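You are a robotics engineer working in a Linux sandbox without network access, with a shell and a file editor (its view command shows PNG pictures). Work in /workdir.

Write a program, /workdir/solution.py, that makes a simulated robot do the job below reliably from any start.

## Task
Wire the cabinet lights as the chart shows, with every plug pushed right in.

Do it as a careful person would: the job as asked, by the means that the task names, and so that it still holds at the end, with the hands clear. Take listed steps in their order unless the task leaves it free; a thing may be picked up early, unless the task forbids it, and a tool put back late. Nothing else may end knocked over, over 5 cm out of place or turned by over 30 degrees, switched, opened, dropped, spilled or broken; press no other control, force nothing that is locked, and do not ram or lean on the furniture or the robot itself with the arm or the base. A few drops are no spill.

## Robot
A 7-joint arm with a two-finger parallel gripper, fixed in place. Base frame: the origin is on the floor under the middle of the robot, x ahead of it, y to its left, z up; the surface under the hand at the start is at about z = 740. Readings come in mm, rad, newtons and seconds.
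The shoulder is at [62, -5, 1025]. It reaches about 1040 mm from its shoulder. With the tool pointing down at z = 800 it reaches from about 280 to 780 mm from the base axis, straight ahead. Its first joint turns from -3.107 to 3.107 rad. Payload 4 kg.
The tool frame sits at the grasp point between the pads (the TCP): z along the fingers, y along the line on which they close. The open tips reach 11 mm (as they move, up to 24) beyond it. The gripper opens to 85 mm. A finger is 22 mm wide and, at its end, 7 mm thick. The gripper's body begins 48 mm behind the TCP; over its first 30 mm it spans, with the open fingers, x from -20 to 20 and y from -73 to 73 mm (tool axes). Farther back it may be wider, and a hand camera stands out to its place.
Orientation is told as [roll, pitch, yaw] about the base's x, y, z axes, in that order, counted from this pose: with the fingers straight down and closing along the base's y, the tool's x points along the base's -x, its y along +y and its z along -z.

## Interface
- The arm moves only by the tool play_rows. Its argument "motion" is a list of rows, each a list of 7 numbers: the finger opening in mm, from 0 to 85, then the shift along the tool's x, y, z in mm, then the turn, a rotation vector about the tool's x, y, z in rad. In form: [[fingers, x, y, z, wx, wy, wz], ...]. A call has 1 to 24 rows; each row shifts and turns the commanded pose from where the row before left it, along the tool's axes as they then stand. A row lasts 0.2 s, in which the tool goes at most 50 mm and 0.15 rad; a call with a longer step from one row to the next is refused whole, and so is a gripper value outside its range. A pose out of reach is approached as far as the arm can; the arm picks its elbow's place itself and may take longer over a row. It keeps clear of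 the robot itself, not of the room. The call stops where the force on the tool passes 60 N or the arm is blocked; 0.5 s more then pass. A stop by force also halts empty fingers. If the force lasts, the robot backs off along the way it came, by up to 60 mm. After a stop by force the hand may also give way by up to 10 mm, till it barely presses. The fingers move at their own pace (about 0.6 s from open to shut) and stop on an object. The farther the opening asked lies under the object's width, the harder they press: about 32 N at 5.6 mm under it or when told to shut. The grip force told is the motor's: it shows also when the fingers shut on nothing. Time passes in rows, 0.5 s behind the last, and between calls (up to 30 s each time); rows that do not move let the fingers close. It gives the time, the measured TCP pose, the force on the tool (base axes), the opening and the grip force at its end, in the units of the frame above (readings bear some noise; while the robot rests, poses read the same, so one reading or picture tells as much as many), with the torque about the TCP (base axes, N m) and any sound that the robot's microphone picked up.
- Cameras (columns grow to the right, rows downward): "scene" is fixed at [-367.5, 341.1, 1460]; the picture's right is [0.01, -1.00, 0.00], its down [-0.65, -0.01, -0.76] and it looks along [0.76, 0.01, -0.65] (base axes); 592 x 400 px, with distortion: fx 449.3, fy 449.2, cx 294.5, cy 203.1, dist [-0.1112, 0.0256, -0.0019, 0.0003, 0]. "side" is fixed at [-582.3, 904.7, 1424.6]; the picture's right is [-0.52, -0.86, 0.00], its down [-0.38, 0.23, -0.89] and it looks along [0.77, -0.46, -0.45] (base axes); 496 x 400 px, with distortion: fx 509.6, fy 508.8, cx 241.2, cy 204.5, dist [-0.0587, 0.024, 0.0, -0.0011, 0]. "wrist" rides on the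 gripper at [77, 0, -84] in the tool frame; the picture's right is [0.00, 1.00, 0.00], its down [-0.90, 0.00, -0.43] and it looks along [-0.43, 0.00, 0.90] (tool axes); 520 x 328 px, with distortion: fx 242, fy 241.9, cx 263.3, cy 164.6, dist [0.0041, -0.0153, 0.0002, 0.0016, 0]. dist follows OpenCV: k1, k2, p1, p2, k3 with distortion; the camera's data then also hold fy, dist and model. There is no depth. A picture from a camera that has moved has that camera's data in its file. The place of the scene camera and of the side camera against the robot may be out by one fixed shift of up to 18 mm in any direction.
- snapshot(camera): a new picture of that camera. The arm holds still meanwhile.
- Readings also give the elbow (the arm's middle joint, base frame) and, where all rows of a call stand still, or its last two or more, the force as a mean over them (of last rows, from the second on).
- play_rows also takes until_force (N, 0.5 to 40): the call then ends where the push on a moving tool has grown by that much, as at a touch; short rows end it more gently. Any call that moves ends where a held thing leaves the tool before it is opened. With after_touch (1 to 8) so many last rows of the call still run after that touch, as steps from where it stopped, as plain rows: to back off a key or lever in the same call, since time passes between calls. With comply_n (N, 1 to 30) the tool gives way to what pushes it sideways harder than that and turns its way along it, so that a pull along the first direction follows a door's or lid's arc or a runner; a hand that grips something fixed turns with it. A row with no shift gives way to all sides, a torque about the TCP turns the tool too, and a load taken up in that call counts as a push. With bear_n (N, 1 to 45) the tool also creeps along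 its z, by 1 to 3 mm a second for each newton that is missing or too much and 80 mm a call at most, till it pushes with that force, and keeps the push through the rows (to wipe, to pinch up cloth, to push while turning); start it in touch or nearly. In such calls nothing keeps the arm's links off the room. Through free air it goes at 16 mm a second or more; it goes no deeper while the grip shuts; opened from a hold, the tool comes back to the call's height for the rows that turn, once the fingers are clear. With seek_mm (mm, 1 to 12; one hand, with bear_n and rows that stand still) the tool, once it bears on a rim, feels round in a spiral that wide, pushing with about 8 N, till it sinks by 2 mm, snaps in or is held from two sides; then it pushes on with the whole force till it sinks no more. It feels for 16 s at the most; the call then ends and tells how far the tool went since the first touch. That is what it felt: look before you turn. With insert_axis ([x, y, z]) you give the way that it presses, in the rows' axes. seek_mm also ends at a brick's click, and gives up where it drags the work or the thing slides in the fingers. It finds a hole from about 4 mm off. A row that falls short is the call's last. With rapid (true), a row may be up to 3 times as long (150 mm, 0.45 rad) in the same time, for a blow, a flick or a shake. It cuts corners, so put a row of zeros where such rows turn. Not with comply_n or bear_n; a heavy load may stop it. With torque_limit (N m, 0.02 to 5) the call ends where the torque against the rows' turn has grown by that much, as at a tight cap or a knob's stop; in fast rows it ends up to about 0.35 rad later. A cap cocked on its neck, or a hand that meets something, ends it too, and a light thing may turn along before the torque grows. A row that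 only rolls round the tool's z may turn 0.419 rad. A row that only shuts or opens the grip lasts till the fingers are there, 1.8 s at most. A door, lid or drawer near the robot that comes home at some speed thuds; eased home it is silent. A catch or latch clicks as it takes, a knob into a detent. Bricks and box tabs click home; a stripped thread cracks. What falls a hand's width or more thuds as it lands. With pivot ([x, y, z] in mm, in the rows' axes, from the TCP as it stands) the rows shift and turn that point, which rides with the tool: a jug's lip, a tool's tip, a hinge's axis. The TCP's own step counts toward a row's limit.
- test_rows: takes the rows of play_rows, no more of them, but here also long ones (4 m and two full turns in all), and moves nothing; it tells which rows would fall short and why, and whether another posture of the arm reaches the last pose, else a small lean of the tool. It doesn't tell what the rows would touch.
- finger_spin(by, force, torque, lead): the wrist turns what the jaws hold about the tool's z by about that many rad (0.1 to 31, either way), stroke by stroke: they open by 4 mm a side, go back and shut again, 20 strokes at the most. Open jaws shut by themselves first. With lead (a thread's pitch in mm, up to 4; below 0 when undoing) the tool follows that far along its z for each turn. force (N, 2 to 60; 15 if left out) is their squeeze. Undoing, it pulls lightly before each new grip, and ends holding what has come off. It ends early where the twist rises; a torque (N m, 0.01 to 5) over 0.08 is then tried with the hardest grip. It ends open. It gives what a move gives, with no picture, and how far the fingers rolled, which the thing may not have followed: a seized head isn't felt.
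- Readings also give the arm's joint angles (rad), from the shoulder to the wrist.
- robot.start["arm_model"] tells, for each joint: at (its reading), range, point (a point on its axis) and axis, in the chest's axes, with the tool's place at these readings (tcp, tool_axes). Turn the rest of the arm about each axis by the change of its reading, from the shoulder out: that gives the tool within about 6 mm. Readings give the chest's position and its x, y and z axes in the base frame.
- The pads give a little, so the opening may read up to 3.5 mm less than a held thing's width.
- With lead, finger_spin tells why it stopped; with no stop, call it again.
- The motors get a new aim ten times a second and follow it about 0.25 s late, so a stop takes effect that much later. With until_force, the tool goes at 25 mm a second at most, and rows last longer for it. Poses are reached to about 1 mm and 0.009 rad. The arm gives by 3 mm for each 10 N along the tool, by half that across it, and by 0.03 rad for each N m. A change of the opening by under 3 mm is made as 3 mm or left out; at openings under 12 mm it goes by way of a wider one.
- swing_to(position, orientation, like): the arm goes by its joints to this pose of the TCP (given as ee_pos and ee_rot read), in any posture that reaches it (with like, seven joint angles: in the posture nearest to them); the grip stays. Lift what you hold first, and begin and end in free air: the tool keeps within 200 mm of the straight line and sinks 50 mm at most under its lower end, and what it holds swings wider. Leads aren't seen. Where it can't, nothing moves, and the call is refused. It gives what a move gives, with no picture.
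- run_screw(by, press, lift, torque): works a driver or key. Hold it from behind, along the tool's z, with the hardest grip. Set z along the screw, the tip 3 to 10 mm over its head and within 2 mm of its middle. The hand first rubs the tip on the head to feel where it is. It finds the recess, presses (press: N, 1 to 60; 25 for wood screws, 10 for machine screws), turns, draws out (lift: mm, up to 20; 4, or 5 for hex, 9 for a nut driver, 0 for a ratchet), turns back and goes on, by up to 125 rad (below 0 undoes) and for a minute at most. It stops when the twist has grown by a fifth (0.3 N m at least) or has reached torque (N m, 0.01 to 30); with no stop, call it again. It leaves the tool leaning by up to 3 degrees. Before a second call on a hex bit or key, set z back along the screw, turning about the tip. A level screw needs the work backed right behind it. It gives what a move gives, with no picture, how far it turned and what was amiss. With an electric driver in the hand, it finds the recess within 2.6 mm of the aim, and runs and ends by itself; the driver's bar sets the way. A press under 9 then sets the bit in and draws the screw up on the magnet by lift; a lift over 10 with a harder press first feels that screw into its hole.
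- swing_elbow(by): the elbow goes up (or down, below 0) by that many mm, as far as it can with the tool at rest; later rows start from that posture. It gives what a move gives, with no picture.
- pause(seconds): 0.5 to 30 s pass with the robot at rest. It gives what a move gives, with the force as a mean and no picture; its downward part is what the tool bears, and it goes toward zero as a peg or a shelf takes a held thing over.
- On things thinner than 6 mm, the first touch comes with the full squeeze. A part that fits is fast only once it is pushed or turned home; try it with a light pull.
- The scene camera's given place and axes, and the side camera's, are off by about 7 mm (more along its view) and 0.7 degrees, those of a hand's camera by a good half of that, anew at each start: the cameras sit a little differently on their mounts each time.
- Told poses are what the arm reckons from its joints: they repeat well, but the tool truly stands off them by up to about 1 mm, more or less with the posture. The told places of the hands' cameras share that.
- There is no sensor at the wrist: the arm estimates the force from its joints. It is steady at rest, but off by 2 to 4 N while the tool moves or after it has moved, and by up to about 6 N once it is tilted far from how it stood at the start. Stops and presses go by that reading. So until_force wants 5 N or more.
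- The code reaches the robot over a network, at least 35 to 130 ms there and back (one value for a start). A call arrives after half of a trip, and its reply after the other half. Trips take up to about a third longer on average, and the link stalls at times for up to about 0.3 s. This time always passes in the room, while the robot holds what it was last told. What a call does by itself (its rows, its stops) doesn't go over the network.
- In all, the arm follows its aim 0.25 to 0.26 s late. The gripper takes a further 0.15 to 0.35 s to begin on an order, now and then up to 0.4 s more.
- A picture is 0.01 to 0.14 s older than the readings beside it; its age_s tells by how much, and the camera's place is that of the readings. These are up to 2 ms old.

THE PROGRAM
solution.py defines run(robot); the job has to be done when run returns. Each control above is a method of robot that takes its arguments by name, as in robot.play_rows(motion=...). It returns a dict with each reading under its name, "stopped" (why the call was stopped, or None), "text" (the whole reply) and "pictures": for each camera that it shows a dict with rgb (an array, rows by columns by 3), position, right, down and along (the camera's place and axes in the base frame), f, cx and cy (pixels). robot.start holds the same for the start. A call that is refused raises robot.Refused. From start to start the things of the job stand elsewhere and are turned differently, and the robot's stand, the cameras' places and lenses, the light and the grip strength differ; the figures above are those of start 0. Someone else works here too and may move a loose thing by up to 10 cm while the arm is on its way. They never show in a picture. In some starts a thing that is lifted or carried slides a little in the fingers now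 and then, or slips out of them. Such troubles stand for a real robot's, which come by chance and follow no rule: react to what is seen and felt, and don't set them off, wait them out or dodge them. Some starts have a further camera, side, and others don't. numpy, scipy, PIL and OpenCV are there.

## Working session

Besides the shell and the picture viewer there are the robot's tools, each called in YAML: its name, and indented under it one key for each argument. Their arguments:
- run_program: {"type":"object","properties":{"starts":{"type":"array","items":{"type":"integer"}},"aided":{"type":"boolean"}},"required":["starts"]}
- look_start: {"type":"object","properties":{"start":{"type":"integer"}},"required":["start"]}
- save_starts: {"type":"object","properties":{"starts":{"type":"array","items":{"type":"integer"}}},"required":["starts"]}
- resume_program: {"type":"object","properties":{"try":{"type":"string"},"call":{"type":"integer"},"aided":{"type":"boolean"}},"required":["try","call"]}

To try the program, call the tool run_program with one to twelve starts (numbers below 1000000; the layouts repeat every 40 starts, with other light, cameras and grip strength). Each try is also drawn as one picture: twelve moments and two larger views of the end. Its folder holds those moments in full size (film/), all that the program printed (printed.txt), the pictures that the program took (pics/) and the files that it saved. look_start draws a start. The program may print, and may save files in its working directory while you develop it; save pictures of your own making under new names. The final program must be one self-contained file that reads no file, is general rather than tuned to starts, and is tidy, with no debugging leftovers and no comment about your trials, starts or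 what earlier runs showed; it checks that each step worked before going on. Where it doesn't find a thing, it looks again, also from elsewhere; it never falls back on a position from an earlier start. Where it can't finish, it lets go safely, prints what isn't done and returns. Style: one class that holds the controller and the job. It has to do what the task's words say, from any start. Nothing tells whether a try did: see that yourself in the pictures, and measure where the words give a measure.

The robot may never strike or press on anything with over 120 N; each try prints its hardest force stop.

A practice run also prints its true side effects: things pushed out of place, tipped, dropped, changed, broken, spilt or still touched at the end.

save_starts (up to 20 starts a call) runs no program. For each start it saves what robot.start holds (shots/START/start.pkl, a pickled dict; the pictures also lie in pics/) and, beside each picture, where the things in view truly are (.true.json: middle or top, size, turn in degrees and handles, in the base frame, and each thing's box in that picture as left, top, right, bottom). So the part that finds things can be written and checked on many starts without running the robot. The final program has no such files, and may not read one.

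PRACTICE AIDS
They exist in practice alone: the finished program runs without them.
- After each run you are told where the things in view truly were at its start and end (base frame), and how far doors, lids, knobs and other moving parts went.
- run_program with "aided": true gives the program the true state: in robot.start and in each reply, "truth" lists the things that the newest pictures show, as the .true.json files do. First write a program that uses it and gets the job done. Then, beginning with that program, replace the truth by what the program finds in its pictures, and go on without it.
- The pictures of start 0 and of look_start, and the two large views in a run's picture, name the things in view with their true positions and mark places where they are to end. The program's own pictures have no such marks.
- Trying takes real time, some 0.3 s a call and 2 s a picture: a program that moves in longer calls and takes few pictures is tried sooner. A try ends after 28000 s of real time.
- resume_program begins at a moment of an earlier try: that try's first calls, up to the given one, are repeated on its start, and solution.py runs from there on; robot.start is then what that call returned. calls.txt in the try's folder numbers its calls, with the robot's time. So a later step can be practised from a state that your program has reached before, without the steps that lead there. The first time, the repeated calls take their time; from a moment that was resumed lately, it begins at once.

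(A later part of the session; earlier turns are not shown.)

```bash
cd /workdir && sed -n 1,420p core.py
```

```text
"""Wires the cabinet lights as the chart shows.

Units are mm, rad and N. The board frame has s along the socket faces (from the
driver's socket toward the lights), d in the direction of plugging in, and z up.
"""
import cv2
import numpy as np
from scipy.ndimage import gaussian_filter1d
from scipy.optimize import least_squares
from scipy.spatial.transform import Rotation
from scipy.special import expit

CHART = [("black", "driver OUT", "sensor IN"), ("grey", "sensor OUT", "splitter IN"),
         ("white", "splitter 1", "light 1"), ("white", "splitter 2", "light 2"),
         ("white", "splitter 3", "light 3")]
SOCKETS = {"driver OUT": 0, "sensor IN": 51, "sensor OUT": 87, "splitter IN": 129,
           "splitter 1": 165, "splitter 2": 201, "splitter 3": 237,
           "light 1": 286, "light 2": 347, "light 3": 408}
TABLE = 740.0
PLUG_Z, SOCKET_Z, UNIT_TOP = TABLE + 7, TABLE + 49.5, TABLE + 64
# The board, the driver, the sensor and splitter, the lights: s, d and height over the bench.
BOARD_BOXES = [(-29, 441, -1, 121, 17, 37), (-24, 24, -1, 111, 36, 65), (35, 252, -1, 56, 36, 65),
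               (257, 437, -1, 84, 36, 65)]
# Places (s, d) from which the bench round the board is searched.
SEARCH_SPOTS = [(-90, 130), (560, 130), (200, -70), (520, -50), (-110, -50), (740, 90),
                (100, 180), (340, 180), (-260, 60)]
STRIP = -85.0  # d of the free strip in front of the board, where plugs are laid down
BENCH_EDGE = -185.0
# Along a plug, from its middle: the barrel's tip, the body's two ends, the end of the sleeve.
PLUG_TIP, PLUG_FRONT, PLUG_BACK, PLUG_TAIL = 24.0, 15.0, -13.0, -24.0
GRIP_BACK, LEAD_LENGTH = 4.0, 405.0
HOME_SEEN = 13.6  # how far before the socket the outline of a plug that is home has its middle
# Edges of a held plug that the wrist camera sees: along, up, and from where to where across.
HELD_EDGES = {"barrel": (23.3, 1.9, 0.0, 1.7), "front": (13.6, 6.1, 3.4, 5.4),
              "ridge": (-10.3, 6.0, 0.0, 5.0), "back": (-12.1, -5.1, 4.6, 6.2),
              "sleeve": (-23.1, -1.5, 1.9, 2.8)}
PLUG_SCORE, FAINT_SCORE = 0.62, 0.45
WHITE_PLUG, WHITE_CORD = -0.3, 0.18

UP = np.array([0.0, 0.0, 1.0])
TOOL_DOWN = np.diag([-1.0, 1.0, -1.0])
CAMERA_IN_TOOL = np.array([77.0, 0.0, -84.0])
SHOULDER = np.array([60.0, 0.0, 1025.0])
WIDE, TIPS, TRAVEL_Z = 85.0, 24.0, TABLE + 120
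HANG_Z = TABLE + 75  # the free end of a hanging lead passes over the board at this height
TOUCH, TUG, PUSHES = 10.0, 14.0, (28.0, 40.0)
TRIES, ROUNDS = 12, 3


class LightWiring:
    """The controller and the job."""

    class Mishap(Exception):
        """A step went wrong, and another try may do."""

    class Unfinished(Exception):
        """A part of the job can't be done."""

    def __init__(self, robot):
        self.robot = robot
        self.note(robot.start)
        self.aim, self.lean = self.tcp, np.zeros(3)
        self.lean = self.measured_lean()
        self.opening = WIDE
        self.mount_error = np.zeros(6)
        self.origin, self.heading = np.zeros(3), 0.0
        self.white = np.ones(3)  # the colour of the splitter's top in the wrist camera
        self.spots = list(SEARCH_SPOTS)
        self.benches = []  # the latest maps of the bench, newest first
        self.loose = []  # the plugs last seen lying on the bench
        self.awkward = []  # places where a grip has failed
        self.plugged = set()
        self.sockets = CHART[0][1:]  # the two sockets of the lead that is being wired
        self.held = None  # the grip on what is in the fingers
        self.traces = []  # where the lead in hand was laid down or fell, newest last
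        self.strangers = []  # the plugs that lay about before its free end was laid down

    # ---------------------------------------------------------------- geometry

    @staticmethod
    def way(heading):
        return np.array([np.cos(heading), np.sin(heading), 0.0])

    @staticmethod
    def wrapped(angle):
        return (angle + np.pi) % (2 * np.pi) - np.pi

    @staticmethod
    def apart(thing, other):
        return np.linalg.norm(thing["at"] - other["at"])

    @staticmethod
    def outward(point):
        return np.arctan2(point[1], point[0] - SHOULDER[0])

    @staticmethod
    def attitude(lean):
        """Tool axes for a lean (heading, pitch, roll).

        The camera is behind, and the pitch points the fingers toward the heading.
        """
        return Rotation.from_euler("ZYX", [lean[0], -lean[1], lean[2]]).as_matrix() @ TOOL_DOWN

    def board_axes(self):
        return np.array([self.way(self.heading - np.pi / 2), self.way(self.heading), UP])

    def from_board(self, points):
        return self.origin + np.asarray(points, float) @ self.board_axes()

    def to_board(self, points):
        return (np.asarray(points, float) - self.origin) @ self.board_axes().T

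    @staticmethod
    def tip_reach(opening):
        """How far the finger tips stand beyond the TCP."""
        return np.sqrt(57.0 ** 2 - (opening / 2 - 6) ** 2) - 33

    @staticmethod
    def in_reach(tcp, axes):
        return 255 < np.linalg.norm(tcp - 309.5 * axes[:, 2] - SHOULDER) < 714

    # ------------------------------------------------------------------ motion

    def note(self, reply):
        self.reply = reply
        self.tcp = np.array(reply["ee_pos"], float)
        self.axes = Rotation.from_euler("xyz", reply["ee_rot"]).as_matrix() @ TOOL_DOWN
        self.force = np.array(reply.get("mean force", reply["ft_force"]), float)
        return reply

    def measured_lean(self):
        heading, pitch, roll = Rotation.from_matrix(self.axes @ TOOL_DOWN).as_euler("ZYX")
        return np.array([self.lean[0] + self.wrapped(heading - self.lean[0]), -pitch, roll])

    def wrist_turn(self, point, heading):
        """About where joint 7 stands with the flipped wrist at that point and heading."""
        return self.wrapped(heading - self.outward(point) - 0.6)

    def rows_to(self, goal, lean, step):
        """Rows along a straight line, turning the way on which joint 7 has room."""
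        turn = lean - self.lean
        rough = (self.wrist_turn(goal, lean[0]) - self.wrist_turn(self.aim, self.lean[0])
                 + self.wrapped(self.outward(goal) - self.outward(self.aim)))
        turn[0] = rough + self.wrapped(turn[0] - rough)
        n = int(max(np.linalg.norm(goal - self.aim) / step, abs(turn).sum() / 0.14)) + 1
        poses = [(self.aim + t * (goal - self.aim), self.lean + t * turn)
                 for t in np.linspace(0, 1, n + 1)]
        rows = []
        for (start, before), (end, after) in zip(poses, poses[1:]):
            axes = self.attitude(before)
            spin = Rotation.from_matrix(axes.T @ self.attitude(after)).as_rotvec()
            rows.append([float(x) for x in (self.opening, *(axes.T @ (end - start)), *spin)])
        return rows, poses[1:]

    def move(self, goal, lean=None, opening=None, step=40.0, **options):
        """Goes straight to a pose; tells whether the tool got there."""
        lean = self.lean if lean is None else np.array(lean, float)
        self.opening = self.opening if opening is None else opening
        rows, poses = self.rows_to(np.array(goal, float), lean, step)
        for first in range(0, len(rows), 24):
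            reply = self.note(self.robot.play_rows(motion=rows[first:first + 24], **options))
            self.aim, self.lean = poses[first:first + 24][-1]
            off, turned = self.tcp - self.aim, self.measured_lean() - self.lean
            pressing = np.linalg.norm(self.force) > 8
            if reply["stopped"] or (not pressing and (np.linalg.norm(off) > 8
                                                      or abs(turned).max() > 0.06)):
                self.aim, self.lean = self.tcp, self.measured_lean()
                return False
            if not pressing:
                self.aim, self.lean = self.aim + 0.4 * off, self.lean + 0.4 * turned
        return True

    def swing(self, goal, lean):
        """Goes by the joints to a posture with the wrist flipped, where joint 7 has room."""
        azimuth = np.arctan2(goal[1], goal[0])
        like = [azimuth - 0.3, 0.6, -0.45, 1.3, 0.35 - np.pi, -1.3, 0.0]
        angles = Rotation.from_matrix(self.attitude(lean) @ TOOL_DOWN).as_euler("xyz")
        try:
            self.note(self.robot.swing_to(position=[float(x) for x in goal],
                                          orientation=[float(x) for x in angles],
                                          like=[float(x) for x in like]))
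        except self.robot.Refused:
            return False
        self.aim, self.lean = self.tcp, self.measured_lean()
        return not self.reply["stopped"] and np.linalg.norm(self.tcp - goal) < 5

    def rise(self, z=TRAVEL_Z):
        if self.aim[2] < z - 5:
            self.move([*self.aim[:2], z], step=25)

    def travel(self, goal, lean, opening):
        """Takes the empty hand to a pose, over the top of the board."""
        self.rise()
        above = np.array([*goal[:2], max(goal[2], TRAVEL_Z)])
        for _ in range(2):
            if self.move(above, lean, opening) and self.reply["joint angles"][5] < 0.2:
                return goal[2] >= TRAVEL_Z or self.move(goal, lean, step=25)
            self.log("posture", self.reply["joint angles"], self.reply["stopped"], (self.tcp - above).round())
            radius = np.hypot(*self.aim[:2])
            self.move([*self.aim[:2] * np.clip(radius, 420, 600) / radius, TABLE + 330])
            for rest in self.from_board([(s, -20, TABLE + 350) for s in (205, 400, 0)]):
                if self.swing(rest, (self.outward(rest), 0, 0)):
                    break
        return False

    # ----------------------------------------------------------------- cameras

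    def look(self, camera="wrist"):
        picture = dict(self.robot.snapshot(camera=camera)["pictures"][camera])
        if camera != "wrist":
            return picture
        picture["hand"] = (self.tcp, self.axes, self.reply["opening"])
        return self.corrected(picture, self.mount_error)

    def view_pose(self, target, height, heading):
        """A pose from which the wrist camera sees the target, clear of the fingers."""
        swerve = self.wrapped(self.outward(target) - heading)
        for effort in np.arange(0, 1.01, 0.05):
            lean = (heading + swerve * min(1, 2 * effort), 0.7 * effort, 0)
            camera = target - height * np.tan(0.3 + 0.8 * lean[1]) * self.way(lean[0])
            camera[2] = TABLE + height
            tcp = camera - self.attitude(lean) @ CAMERA_IN_TOOL
            if self.in_reach(tcp, self.attitude(lean)):
                return tcp, lean
        tcp = SHOULDER + 430 * self.way(self.outward(target))
        tcp[2] = TABLE + height - 84
        return tcp, (self.outward(target), 0, 0)

    @staticmethod
    def corrected(picture, error):
        """The picture with its camera shifted and turned in the camera's own axes."""
        axes = np.array([picture["right"], picture["down"], picture["along"]]).T
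        right, down, along = (axes @ Rotation.from_rotvec(error[3:]).as_matrix()).T
        return dict(picture, position=picture["position"] + axes @ error[:3],
                    right=right, down=down, along=along)

    @staticmethod
    def project(picture, points):
        """Pixels of points in the base frame; far outside the picture if out of view."""
        offset = np.asarray(points, float) - picture["position"]
        depth = np.maximum(offset @ picture["along"], 1e-3)
        x, y = offset @ picture["right"] / depth, offset @ picture["down"] / depth
        k1, k2, p1, p2, k3 = picture.get("dist", np.zeros(5))
        square = x * x + y * y
        r2 = np.minimum(square, 2.2)
        gain = 1 + k1 * r2 + k2 * r2 ** 2 + k3 * r2 ** 3
        u = picture["f"] * (x * gain + 2 * p1 * x * y + p2 * (r2 + 2 * x * x)) + picture["cx"]
        v = (picture.get("fy", picture["f"]) * (y * gain + p1 * (r2 + 2 * y * y) + 2 * p2 * x * y)
             + picture["cy"])
        return np.where((square < 6)[..., None], np.stack([u, v], -1), -999.0)

    def free_view(self, picture, margin=4.0):
        """1 where the fingers don't cover the picture."""
        free = np.ones(picture["rgb"].shape[:2], np.uint8)
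        if "hand" in picture:
            tcp, axes, opening = picture["hand"]
            tip, y = self.tip_reach(opening), opening / 2
            pieces = [(11, y, y + 14, tip - 42, tip), (15, y - 3, y + 32, tip - 54, tip - 36),
                      (18, y - 14, 80, tip - 64, tip - 50)]
            for half, inner, outer, top, bottom in pieces:
                for side in (-1, 1):
                    corners = [(a, side * b, c) for a in (-half - margin, half + margin)
                               for b in (inner - margin, outer + margin)
                               for c in (top, bottom + margin)]
                    pixels = self.project(picture, tcp + np.array(corners) @ axes.T)
                    cv2.fillConvexPoly(free, cv2.convexHull(pixels.astype(np.int32)), 0)
        return free

    def sample(self, picture, points, image=None):
        """The picture's colours (or another image's values) at a grid of points."""
        image = picture["rgb"] if image is None else image
        pixels = self.project(picture, points).astype(np.float32)
        return cv2.remap(image.astype(np.float32), pixels[..., 0], pixels[..., 1], cv2.INTER_LINEAR)

    @staticmethod
    def grid(first, second, third):
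        """Points with columns along the first coordinate and rows along the other that varies."""
        a, b, c = np.meshgrid(first, second, third, indexing="ij")
        points = np.stack([a, b, c], -1)
        return np.swapaxes(points.reshape(len(first), -1, 3), 0, 1)

    # ------------------------------------------------------- finding the board

    @staticmethod
    def tones(rgb):
        """Log brightness and warmth of colours."""
        rgb = rgb + 8.0
        return np.log(rgb.mean(-1)), (rgb[..., 0] - rgb[..., 2]) / rgb.sum(-1)

    @staticmethod
    def board_pattern(s, d):
        """Brightness and warmth of the board's top, as seen from above."""
        tone = np.full(s.shape + (2,), (-0.35, 0.2), np.float32)
        tone[(s > -28) & (s < 441) & (d > 0) & (d < 120)] = (-0.9, 0.3)
        tone[(abs(s) < 23) & (d > 0) & (d < 110)] = (-1.5, 0.0)
        tone[(abs(s - 69) < 33) & (d > 0) & (d < 55)] = (-0.55, -0.04)
        tone[(abs(s - 183) < 68) & (d > 0) & (d < 46)] = (0.0, 0.0)
        for light in (286, 347, 408):
            radius = np.hypot(s - light, d - 55)
            tone[(radius < 28) | ((abs(s - light) < 13) & (d > 0) & (d < 55))] = (-0.35, 0.0)
            tone[radius < 23] = (0.0, 0.04)
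        return tone

    def match_board(self, picture, centre, span, headings, cell):
        """The best (score, origin, heading) of the board within span of a centre."""
        xs, ys = (np.arange(c - span - 260, c + span + 260, cell) for c in centre[:2])
        tones = self.tones(self.sample(picture, self.grid(xs, ys, [UNIT_TOP])))
        n = int(260 / cell)
        y, x = np.mgrid[-n:n + 1, -n:n + 1] * cell
        best = (-1.0, np.zeros(3), 0.0)
        for heading in headings:
            s = x * np.sin(heading) - y * np.cos(heading) + 205
            d = x * np.cos(heading) + y * np.sin(heading) + 55
            mask = ((s > -35) & (s < 448) & (d > -8) & (d < 112)).astype(np.float32)
            pattern, score = self.board_pattern(s, d), 0
            for k, (tone, noise) in enumerate(zip(tones, (0.1, 0.02))):
                weight = (pattern[..., k] - pattern[..., k][mask > 0].mean()) * mask
                spread = (cv2.filter2D(tone * tone, -1, mask)
                          - cv2.filter2D(tone, -1, mask) ** 2 / mask.sum())
                score = score + (cv2.filter2D(tone, -1, weight / np.linalg.norm(weight))
                                 / np.sqrt(np.maximum(spread, 0) + mask.sum() * noise ** 2) / 2)
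            row, column = np.unravel_index(score.argmax(), score.shape)
            if score.max() > best[0]:
                origin = (np.array([xs[column], ys[row], 0.0]) - 55 * self.way(heading)
                          - 205 * self.way(heading - np.pi / 2))
                best = (float(score.max()), origin, heading)
        return best

    def splitter_colour(self, picture):
        top = self.from_board(self.grid(range(122, 245), range(5, 40), [UNIT_TOP]))
        seen = self.sample(picture, top, self.free_view(picture)) > 0.99
        return np.median(self.sample(picture, top)[seen], 0) + 8

    def find_board(self):
        """Finds the board roughly with the fixed cameras, then from above with the wrist's."""
        headings = np.radians(np.arange(-90, 91, 3))
        pictures = self.robot.start["pictures"]
        fixed = [name for name in pictures if name != "wrist"]
        for azimuth in (None, -0.6, 0.0, 0.6, 1.2):
            if azimuth is not None:
                self.swing(400 * self.way(azimuth) + 1120 * UP, (azimuth, 0, 0))
                pictures = {name: self.look(name) for name in fixed + ["wrist"]}
            score = 0
            for name in sorted(pictures, key=lambda name: name == "wrist"):
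                if score < 0.6:
                    match = self.match_board(pictures[name], (300, 0), 600, headings, 4.0)
                    if match[0] > score:
                        score, self.origin, self.heading = match
            if score < 0.45:
                continue
            lean = (self.heading, 0, 0)
            if not any(self.swing(self.from_board([s, -50, 1090]), lean) for s in (205, 100, 300)):
                continue
            self.move(self.from_board([205, -10, 1000]), lean, WIDE)
            near = self.heading + np.radians(np.arange(-6, 6.1, 0.75))
            picture = self.look()
            score, self.origin, self.heading = self.match_board(
                picture, self.from_board([205, 55, 0]), 100, near, 2.0)
            if score > 0.55:
                self.white = self.splitter_colour(picture)
                return
        raise self.Unfinished("the board with the lights was not found")

    def find_hole(self, picture, s, span, free):
        """The pixel of the socket's hole near s, or None where it doesn't show."""
        cell = 0.25
        steps = np.arange(-span - 5, span + 5 + cell / 2, cell)
        points = self.from_board(self.grid(s + steps, [0.0], SOCKET_Z + steps))
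        light = np.log(self.sample(picture, points).mean(-1) + 8)
        y, x = np.mgrid[-20:21, -20:21] * cell
        radius, sector = np.hypot(x, y), np.floor(np.arctan2(y, x) / (np.pi / 3)) % 6
        rim = (radius > 3.1) & (radius < 4.0)

        def mean(mask):
            return cv2.filter2D(light, -1, (mask / mask.sum()).astype(np.float32))

        middle = mean(radius < 2.6)
        weakest = np.min([mean(rim & (sector == k)) for k in range(6)], 0) - middle
        response = cv2.GaussianBlur(mean(rim) - middle, (0, 0), 1.5)
        weakest[:20], weakest[-20:], weakest[:, :20], weakest[:, -20:] = -1, -1, -1, -1
        row, column = np.unravel_index(weakest.argmax(), weakest.shape)
        window = np.s_[row - 6:row + 7, column - 6:column + 7]
        around = points[row - 18:row + 19, column - 18:column + 19]
        if weakest.max() < 0.12 or self.sample(picture, around, free).min() < 0.99:
            return None
        weight = np.maximum(response[window] - 0.8 * response[window].max(), 0)
        centre = (points[window] * weight[..., None]).sum((0, 1)) / weight.sum()
        return self.project(picture, centre)

    def fit_sockets(self, pictures, span):
        """Fits the board's pose and the wrist camera's mounting error to the holes seen."""
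        sightings = []
        for picture in pictures:
            true = self.corrected(picture, self.mount_error)
            free = self.free_view(true)
            for s in SOCKETS.values():
                sight = self.to_board(true["position"]) - (s, 0, SOCKET_Z)
                if -sight[1] > 0.45 * np.linalg.norm(sight) and np.linalg.norm(sight) < 260:
                    pixel = self.find_hole(true, s, span, free)
                    if pixel is not None:
                        sightings.append((picture, s, pixel))

        def misses(x):
            self.origin, self.heading = np.array([x[0], x[1], 0.0]), x[2]
            off = [self.project(self.corrected(picture, x[3:]), self.from_board([s, 0, SOCKET_Z]))
                   - pixel for picture, s, pixel in sightings]
            return np.concatenate([np.ravel(off), x[3:6] / 8, x[6:] / 0.015])

        start = np.r_[self.origin[:2], self.heading, self.mount_error]
        if len(sightings) < 12:
            return 0
        fit = least_squares(misses, start, loss="soft_l1", x_scale="jac")
        off = np.linalg.norm(misses(fit.x)[:-6].reshape(-1, 2), axis=1)
        self.mount_error = fit.x[3:]
        self.log("fit", len(off), np.round(np.percentile(off, [50, 90, 100]), 2), fit.x.round(3))
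        return int((off < 3).sum())

    def measure_board(self):
        """Looks at the sockets from several sides, which also calibrates the wrist camera."""
        views = [(25, -45, 105, 0.0, 0.25), (50, -40, 105, -0.8, 0.2), (183, -45, 115, 0.0, -0.1),
```

```bash
cd /workdir && sed -n 420,800p core.py
```

```text
        views = [(25, -45, 105, 0.0, 0.25), (50, -40, 105, -0.8, 0.2), (183, -45, 115, 0.0, -0.1),
                 (219, -45, 100, 0.0, 0.25), (350, -40, 105, 0.8, 0.2), (378, -45, 105, 0.0, 0.25)]
        pictures = []
        for shift in (0, 25):
            self.mount_error = np.zeros(6)
            for s, d, height, turn, pitch in views:
                if self.move(self.from_board([s + shift, d, TABLE + height]),
                             (self.heading + turn, pitch, 0)):
                    pictures.append(self.look())
            if self.fit_sockets(pictures, 10) and self.fit_sockets(pictures, 3) >= 16:
                return
        raise self.Unfinished("the sockets were not found")

    # ------------------------------------------------------- finding the leads

    def obstacles(self):
        """Boxes round the board, its units and the plugs that are in."""
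        return BOARD_BOXES + [(SOCKETS[name] - 8, SOCKETS[name] + 8, -41, 0, 41, 58)
                              for name in self.plugged]

    def shadow(self, picture, boxes):
        """1 where these boxes cover the picture."""
        covered = np.zeros(picture["rgb"].shape[:2], np.uint8)
        for s0, s1, d0, d1, z0, z1 in boxes:
            corners = [(s, d, TABLE + z) for s in (s0, s1) for d in (d0, d1) for z in (z0, z1)]
            s = np.linspace(0, 1, 9)[:, None, None]
            points = self.from_board(corners)
            pixels = self.project(picture, points[:4] * s + points[4:] * (1 - s)).reshape(-1, 2)
            pixels = pixels[pixels[:, 0] != -999]
            if len(pixels) > 2:
                cv2.fillConvexPoly(covered, cv2.convexHull(pixels.astype(np.int32)), 1)
        return covered

    def bench_map(self, picture, level=PLUG_Z):
        """The bench from above at the plugs' height, in 1 mm cells of the base frame.

        'dark' is near 1 on black leads, 'pale' on grey and white ones, and both are near 0 on
        wood. 'light' is the log brightness against the wood's, 'white' tells white plugs from
        grey ones, and 'seen' tells where the bench shows at all.
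        """
        height = picture["position"][2] - level
        centre = picture["position"] + picture["along"] * height
        span = min(1.45 * height, 430)
        xs, ys = (np.arange(round(c - span), c + span) for c in centre[:2])
        points = self.grid(xs, ys, [level])
        boxes = self.obstacles() if level == PLUG_Z else BOARD_BOXES
        clear = self.free_view(picture, 1.5) & (1 - self.shadow(picture, boxes))
        seen = self.sample(picture, points, clear) > 0.99
        seen &= np.linalg.norm(points - picture["position"], axis=-1) < 2.1 * height
        seen &= self.to_board(points)[..., 1] > BENCH_EDGE + 2
        rgb = self.sample(picture, points) + 8
        warm, light = np.log(rgb[..., 0] / rgb[..., 2]), np.log(rgb.mean(-1))
        wood = seen & (warm > np.percentile(warm[seen], 85) - 0.15)
        weight = (wood & (warm < np.median(warm[wood]) + 0.15)).astype(np.float32)

        def local(values):
            return ((cv2.blur(values * weight, (71, 71)) + 0.02 * np.median(values[wood]))
                    / (cv2.blur(weight, (71, 71)) + 0.02))

        light, cold = light - local(light), local(warm) - warm
        dark = (np.clip((-light - 0.22) / 0.22, 0, 1)
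                * np.clip((cold - 0.35 * light - 0.12) / 0.12, 0, 1))
        pale = np.clip((cold - 0.03) / 0.25, 0, 1) * np.clip((light + 0.5) / 0.2, 0, 1)
        white = light + (np.log(rgb / self.white) @ (4.4, 0.3, -3.7)).astype(np.float32)
        return {"corner": np.array([xs[0], ys[0]]), "camera": picture["position"], "level": level,
                "dark": dark * seen, "pale": pale * seen, "light": light, "white": white,
                "seen": seen.astype(np.float32)}

    @staticmethod
    def at(bench, layer, points):
        """A layer of the bench map at points of the base frame."""
        cells = (np.asarray(points)[..., :2] - bench["corner"]).astype(np.float32)
        flat = cells.reshape(1, -1, 2)
        values = cv2.remap(bench[layer], flat[..., 0], flat[..., 1], cv2.INTER_LINEAR)
        return values.reshape(cells.shape[:-1])

    @staticmethod
    def layer(colour):
        return "dark" if colour == "black" else "pale"

    @staticmethod
    def plug_outline(along, across, smear=(0.0, 0.0), with_barrel=False):
        """Distance outside a plug's outline; smear is how far its top seems shifted."""
        half, x = (PLUG_FRONT - PLUG_BACK) / 2, along - (PLUG_FRONT + PLUG_BACK) / 2
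        normal = np.array([-smear[1], smear[0]]) / (np.hypot(*smear) + 1e-6)
        body = np.maximum(np.maximum(abs(x) - half - 0.9 * abs(smear[0]),
                                     abs(across) - 7 - 0.9 * abs(smear[1])),
                          abs(x * normal[0] + across * normal[1])
                          - half * abs(normal[0]) - 7 * abs(normal[1]))
        radius = np.interp(along, [PLUG_TAIL - 1, PLUG_TAIL, PLUG_BACK], [2.0, 2.8, 4.0])
        cord = np.maximum(abs(across) - radius * np.hypot(1, smear[1] / 7), along)
        barrel = np.maximum(abs(across) - 2.4 * np.hypot(1, smear[1] / 7),
                            abs(along - PLUG_FRONT) - (PLUG_TIP - PLUG_FRONT))
        return np.min([body, cord, barrel if with_barrel else body], 0)

    def fit_plug(self, bench, layer, x, y, heading):
        """Fits a plug's outline to a layer of the bench map, from a first guess."""
        along, across = np.mgrid[-32:29, -17:18].astype(float)
        first = np.array([x, y, bench["level"]])
        points = (first + along[..., None] * self.way(heading)
                  + across[..., None] * self.way(heading + np.pi / 2))
        cover, seen = self.at(bench, layer, points), self.at(bench, "seen", points) > 0.99
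        sight = first - bench["camera"]
        slant, blur = 7 * sight / -sight[2], 0.35 + np.linalg.norm(sight) / 600

        def model(pose):
            ways = np.array([self.way(pose[2]), self.way(pose[2] + np.pi / 2)])
            local = (points - (pose[0], pose[1], first[2])) @ ways.T
            outside = self.plug_outline(local[..., 0], local[..., 1], ways @ slant, layer == "pale")
            return local, outside, expit(-outside / blur) - cover

        fit = least_squares(lambda pose: model(pose)[2][seen], (x, y, heading), x_scale=(1, 1, 0.05),
                            loss="soft_l1", f_scale=0.3, max_nfev=12, ftol=1e-3)
        local, outside, misfit = model(fit.x)
        along, across = local[..., 0], local[..., 1]
        core = (outside < -2.5) & (along > PLUG_BACK) & (along < PLUG_FRONT)
        rim = (outside > 1.5) & (outside < 4.5) & seen & (along > PLUG_TAIL)
        parts = [rim & (along > PLUG_BACK) & (across > 0), rim & (along > PLUG_BACK) & (across < 0),
                 rim & (along < PLUG_BACK), rim & (along > PLUG_FRONT)]
        tail = (outside < -0.7) & (along < PLUG_BACK - 4) & (along > PLUG_TAIL) & seen
        if not core.any() or seen[core].mean() < 0.85 or min(map(np.sum, parts + [tail])) < 10:
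            return None
        at, heading = np.array([fit.x[0], fit.x[1], first[2]]), fit.x[2]
        bends = np.arange(-2.2, 2.21, 0.1)
        rays = np.array([self.way(heading + bend) for bend in bends])
        behind = at + PLUG_TAIL * self.way(heading) - np.arange(4, 20)[:, None, None] * rays
        cord = (self.at(bench, layer, behind) + 0.5 * (1 - self.at(bench, "seen", behind))).mean(0)
        cord *= np.interp(abs(bends), (1, 2.2), (1, 0.5))
        wood = 1 - np.maximum(cover, 0.7 * (self.at(bench, "dark", points)
                                            + self.at(bench, "pale", points)))
        score = (cover[core & seen].mean() ** 2 * np.mean([wood[part].mean() for part in parts])
                 * (0.5 + 0.5 * cover[tail].mean()) * min(1, 0.5 + cord.max()))
        white = np.median(self.at(bench, "white", points[core & seen] + slant * (1, 1, 0)))
        return {"at": at, "heading": heading, "score": score,
                "misfit": np.mean(misfit[seen & (outside < 4.5)] ** 2),
                "colour": "black" if layer == "dark" else "white" if white > WHITE_PLUG else "grey"}

    def find_plugs(self, bench, expected):
        """The plugs that lie on the bench in this map, some of which may be expected there."""
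        y, x = np.mgrid[-17:18, -17:18] * 2.0
        headings, kernels = np.radians(np.arange(0, 360, 10)), []
        for heading in headings:
            along = x * np.cos(heading) + y * np.sin(heading)
            outside = self.plug_outline(along, y * np.cos(heading) - x * np.sin(heading))
            inside, rim = (outside < 0) & (along > -28), (outside > 3) & (outside < 8) & (along > -28)
            kernels.append((inside / inside.sum() - rim / rim.sum()).astype(np.float32))
        found = [self.fit_plug(bench, self.layer(plug["colour"]), *plug["at"][:2], plug["heading"])
                 for plug in expected if self.at(bench, "seen", plug["at"]) > 0.99]
        for layer in ("dark", "pale"):
            cover = cv2.resize(bench[layer], None, fx=0.5, fy=0.5, interpolation=cv2.INTER_AREA)
            responses = [cv2.filter2D(cover, -1, kernel) for kernel in kernels]
            best, which = np.max(responses, 0), np.argmax(responses, 0)
            rows, columns = np.nonzero((best > 0.42) & (best == cv2.dilate(best, np.ones((7, 7)))))
            for i in np.argsort(-best[rows, columns])[:16]:
                x, y = bench["corner"] + (2 * columns[i] + 0.5, 2 * rows[i] + 0.5)
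                heading = headings[which[rows[i], columns[i]]]
                found += [self.fit_plug(bench, layer, x, y, heading + turn) for turn in (0, np.pi)]
        plugs = []
        for plug in sorted(filter(None, found), key=lambda plug: 3 * plug["misfit"] - plug["score"]):
            if plug["score"] > FAINT_SCORE and all(self.apart(plug, other) > 12 for other in plugs):
                plugs.append(plug)
        return plugs

    def find_cords(self, bench, colour):
        """Straight stretches of cord of a colour, scored by the free bench on both sides."""
        layer = self.layer(colour)
        cover, taken = bench[layer], bench["dark"] + bench["pale"] + 1 - bench["seen"]
        y, x = np.mgrid[-22:23, -22:23]
        headings, responses = np.radians(np.arange(0, 180, 10)), []
        for heading in headings:
            along = abs(x * np.cos(heading) + y * np.sin(heading))
            across = abs(y * np.cos(heading) - x * np.sin(heading))
            cord, sides = (along < 13) & (across < 1.2), (along < 13) & (across > 5) & (across < 17)
            responses.append(cv2.filter2D(cover, -1, (cord / cord.sum()).astype(np.float32))
                             - 3 * cv2.filter2D(taken, -1, (sides / sides.sum()).astype(np.float32)))
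        best, which = np.max(responses, 0), np.argmax(responses, 0)
        rows, columns = np.nonzero((best > 0.3) & (best == cv2.dilate(best, np.ones((13, 13)))))
        cords = []
        for row, column in zip(rows, columns):
            at, heading = np.r_[bench["corner"] + (column, row), PLUG_Z], headings[which[row, column]]
            at += (at - bench["camera"]) * 5 / (bench["camera"][2] - PLUG_Z)
            light = bench["light"][row - 1:row + 2, column - 1:column + 2].mean()
            if layer == "dark" or (light > WHITE_CORD) == (colour == "white"):
                cords.append({"at": at, "heading": heading, "score": min(best[row, column], 1)})
        return cords

    def survey(self, colour, least=PLUG_SCORE, expected=()):
        """Maps the bench under the hand; gives the plugs of a colour that lie there."""
        bench = self.bench_map(self.look())
        found = self.find_plugs(bench, [*self.loose, *expected])
        plugs = [plug for plug in found if plug["score"] > PLUG_SCORE]

        def outdated(plug):
            ends = plug["at"] + np.outer([-28, 0, 24], self.way(plug["heading"]))
            return (self.at(bench, "seen", ends).min() > 0.99
                    or any(self.apart(plug, new) < 14 for new in plugs))

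        self.loose = [plug for plug in self.loose if not outdated(plug)] + plugs
        self.benches = [bench] + self.benches[:7]
        self.log("survey", self.to_board(self.tcp).round(), [(p["colour"][0], *self.to_board(p["at"])[:2].round().tolist(), round(float(np.degrees(self.wrapped(p["heading"] - self.heading)))), round(float(p["score"]), 2)) for p in found])
        return [plug for plug in found if plug["colour"] == colour and plug["score"] > least]

    def survey_at(self, target, height, colour, least=PLUG_SCORE):
        self.travel(*self.view_pose(np.array(target), height, self.heading), WIDE)
        return self.survey(colour, least)

    def clutter(self, points):
        """How much of these points is taken up, by the newest map that shows each."""
        taken = np.full(points.shape[:-1], 0.1)
        for bench in self.benches[::-1]:
            seen = self.at(bench, "seen", points) > 0.99
            taken[seen] = (self.at(bench, "dark", points) + self.at(bench, "pale", points))[seen]
        return taken.mean()

    # -------------------------------------------------------- choosing a grip

    def hand_points(self, opening):
        """Points on the outside of the fingers and the camera, in the tool frame."""
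        heights = np.r_[0:48:3.5, 50:111:6]
        knots = [0, 7, 42, 47, 55, 65, 75, 90, 110]
        deep = np.interp(heights, knots, [11, 11, 12, 14, 14, 20, 20, 20, 20])
        wide = np.interp(heights, knots, np.array([7, 13.5, 13.5, 26, 29, 37, 46, 63, 73])
                         + opening * np.array([0.5, 0.5, 0.5, 0.5, 0.6, 0.5, 0.37, 0, 0]))
        points = [(a * x, b * y, TIPS - h) for h, x, y in zip(heights, deep, wide)
                  for a in (-1, 0, 1) for b in np.linspace(-1, 1, 9)]
        points += [(x, y, TIPS - 106) for x in (65, 85, 105) for y in range(-45, 46, 15)]
        return np.array(points)

    def clearance(self, points, plugs):
        """The least distance of points from the board and from plugs, coming from above."""
        def distance(local, low, high):
            return np.linalg.norm(np.maximum(np.maximum(low - local, local - high), 0), axis=1).min()

        local = self.to_board(points)
        gaps = [distance(local, np.array([s0, d0, 0]), np.array([s1, d1, TABLE + top]))
                for s0, s1, d0, d1, _, top in self.obstacles()]
        for plug in plugs:
            axes = np.array([self.way(plug["heading"]), self.way(plug["heading"] + np.pi / 2), UP])
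            gaps.append(2 + distance((points - plug["at"]) @ axes.T, np.array([-19, -7, -99]),
                                     np.array([21, 7, 7])))
        return min(gaps)

    def can_plug(self, pitch):
        """Whether the tool can push a plug into the lead's sockets at this pitch."""
        poses = self.from_board([(SOCKETS[name], d, SOCKET_Z + 20)
                                 for name in self.sockets for d in (-40, -15)])
        axes = self.attitude((self.heading, pitch, 0))
        return -0.3 < pitch < 0.37 and all(self.in_reach(tcp, axes) for tcp in poses)

    def in_strip(self, point):
        s, d, _ = self.to_board(point)
        return d < -25 and 0 < s < 560

    def loops_end(self):
        """The s up to which the loops of the leads that are in may lie."""
        return max([SOCKETS[name] + 90 for name in self.plugged], default=-np.inf)

    def plan_grip(self, thing):
        """The most upright grip on a plug or a stretch of cord that is clear and in reach."""
        at, is_plug, heading = thing["at"], "colour" in thing, thing["heading"]
        way, across = self.way(heading), self.way(heading + np.pi / 2)
        failures = sum(np.linalg.norm(place - at) < 20 for place in self.awkward)
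        if failures > 2 or is_plug and self.clearance(at + np.outer([PLUG_TIP, -28], way), []) < 1:
            return None
        backward = (abs(self.wrist_turn(at, heading)) > 2.7 if is_plug
                    else np.cos(heading - self.outward(at)) < 0)
        others = [plug for plug in self.loose if self.apart(plug, thing) > 12]
        rolls = (0, -0.1, 0.1, -0.2, 0.2, -0.3, 0.3) if is_plug else (0,)
        leans = sorted(((pitch, roll) for pitch in np.arange(-0.3, 0.61, 0.1).round(1) for roll in rolls),
                       key=lambda lean: abs(lean[0]) + 3.5 * abs(lean[1]) + 0.3 * (lean[0] < 0))
        for pitch, roll in leans:
            lean = np.array([heading + np.pi * backward, pitch, roll])
            axes = self.attitude(lean)
            for opening in (30, 23) if is_plug else (16,):
                sunk = 11 * abs(np.sin(pitch)) + (opening / 2 + 7) * abs(np.sin(roll))
                tips = at - is_plug * GRIP_BACK * way
                tips[2] = TABLE + (max(3, 1.5 + sunk) if is_plug else 0.5 + sunk)
                tcp = tips - TIPS * axes[:, 2]
                if not (self.in_reach(tcp, axes) and self.in_reach(tcp + 95 * UP, axes)):
                    break
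                gap = self.clearance(tcp + self.hand_points(opening) @ axes.T, others)
                if gap < 4:
                    continue
                ready = is_plug and not backward and abs(roll) < 0.15 and self.can_plug(pitch)
                under = np.array([tips + a * way + b * across for a in range(-12, 13, 2)
                                  for b in (-20, -17, -14, -11, 11, 14, 17, 20)])
                cost = (abs(pitch) + 3.5 * abs(roll) + (not ready) + 2 * (1 - thing["score"])
                        + 2 / gap + 0.2 * (opening == 23) + 3 * self.clutter(under)
                        + 2 * failures - 0.6 * self.in_strip(at))
                return {"thing": thing, "tcp": tcp, "lean": lean, "opening": opening, "ready": ready,
                        "backward": is_plug and backward, "cost": cost, "gap": gap}
        return None

    def best_grip(self, things):
        return min(filter(None, map(self.plan_grip, things)), key=lambda grip: grip["cost"],
                   default=None)

    def cord_grip(self, colour, near=None):
        """A grip on a loose lead's cord in the newest map, best a little behind a plug."""
        plugs = [plug["at"] for plug in self.loose if plug["colour"] == colour]
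        grips = []
        for cord in self.find_cords(self.benches[0], colour):
            s, d, _ = self.to_board(cord["at"])
            apart = min([np.linalg.norm(cord["at"] - at) for at in plugs], default=200)
            among_loops = colour == "white" and d < 0 and 60 < s < self.loops_end()
            if apart > 45 and not among_loops and (near is None or self.apart(cord, near) < 60):
                grip = self.plan_grip(cord)
                if grip:
                    grips.append(dict(grip, cost=grip["cost"] + apart / 150))
        return min(grips, key=lambda grip: grip["cost"], default=None)

    # ---------------------------------------------------------- taking a lead

    def grasp(self, grip):
        """Goes down on a plug or cord and shuts the fingers on it."""
        thing = grip["thing"]
        self.awkward.append(thing["at"])
        self.log("grasp", thing.get("colour"), self.to_board(thing["at"]).round(), grip["lean"].round(2), grip["opening"], round(grip["gap"], 1), round(float(grip["cost"]), 2))
        if not self.move(grip["tcp"] + 66 * UP, grip["lean"], grip["opening"], step=4):
            raise self.Mishap("the hand didn't get over the lead")
        self.move(grip["tcp"], grip["lean"], step=5, until_force=TOUCH)
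        if self.tcp[2] > grip["tcp"][2] + 3.5:
            raise self.Mishap("the fingers met something on the way down")
        self.shut(grip, thing["at"])
        self.awkward.pop()
        self.loose = [plug for plug in self.loose if plug is not thing]

    def shut(self, grip, at):
        """Shuts the fingers and notes where the thing lies in them."""
        self.move(self.aim, opening=0)
        offset = self.axes.T @ (at - self.tcp)
        self.held = dict(grip, taken=offset, offset=offset, pitch=grip["lean"][1],
                         width=self.reply["opening"])
        least, most = (12, 15.6) if "colour" in grip["thing"] else (1, 9)
        self.log("shut", self.reply["opening"], self.held["offset"].round(1), self.force.round(1))
        if not least < self.reply["opening"] < most:
            self.held = None
            raise self.Mishap("the fingers didn't shut on the lead as expected")

    def take(self, grip, colour):
        """Looks again from just above, and takes the plug or cord as it then lies."""
        thing = grip["thing"]
        if not self.travel(grip["tcp"] + 75 * UP, grip["lean"], 56):
            grip = None
        elif "colour" in thing:
            grip = self.best_grip([new for new in self.survey(colour, FAINT_SCORE, [thing])
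                                   if self.apart(new, thing) < 20
                                   and abs(np.sin(new["heading"] - thing["heading"])) < 0.4])
        else:
            self.survey(colour)
            grip = self.cord_grip(colour, thing)
        if grip is None:
            self.awkward.append(thing["at"])
            raise self.Mishap("the lead can't be taken as it was seen")
        self.grasp(dict(grip, colour=colour))

    def draw_apart(self, plug):
        """Slides a plug away from what lies against it, with the shut finger tips on its top."""
        way, across = self.way(plug["heading"]), self.way(plug["heading"] + np.pi / 2)
        sides = [self.clutter(plug["at"] + np.array([a * way + side * b * across for a in range(-12, 15)
                                                     for b in range(10, 22)])) for side in (-1, 1)]
        across *= np.sign(sides[0] - sides[1])
        backward = abs(self.wrist_turn(plug["at"], plug["heading"])) > 2
        lean = (plug["heading"] + np.pi * backward, 0, 0)
        start = plug["at"] + 3 * across + (TIPS + 4) * UP
        hand = self.hand_points(0) @ self.attitude(lean).T
        if max(sides) < 0.3 or not all(self.in_reach(tcp, TOOL_DOWN) and self.clearance(tcp + hand, []) > 4
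                                       for tcp in (start, start + 40 * across)):
            return False
        self.log("draw", self.to_board(plug["at"]).round(), np.round(sides, 2))
        if not self.travel(start + 20 * UP, lean, 0):
            return False
        self.move(start, step=2, until_force=TUG)
        self.log("drawn", self.tcp[2] - start[2], self.force.round())
        self.move(self.aim + 40 * across, step=5)
        self.log("drawn", self.tcp[2] - start[2], self.force.round())
        self.rise()
        return True

    def strays_first(self, plugs):
        """The plugs that lie in the strip, where they are in the way; else all."""
```

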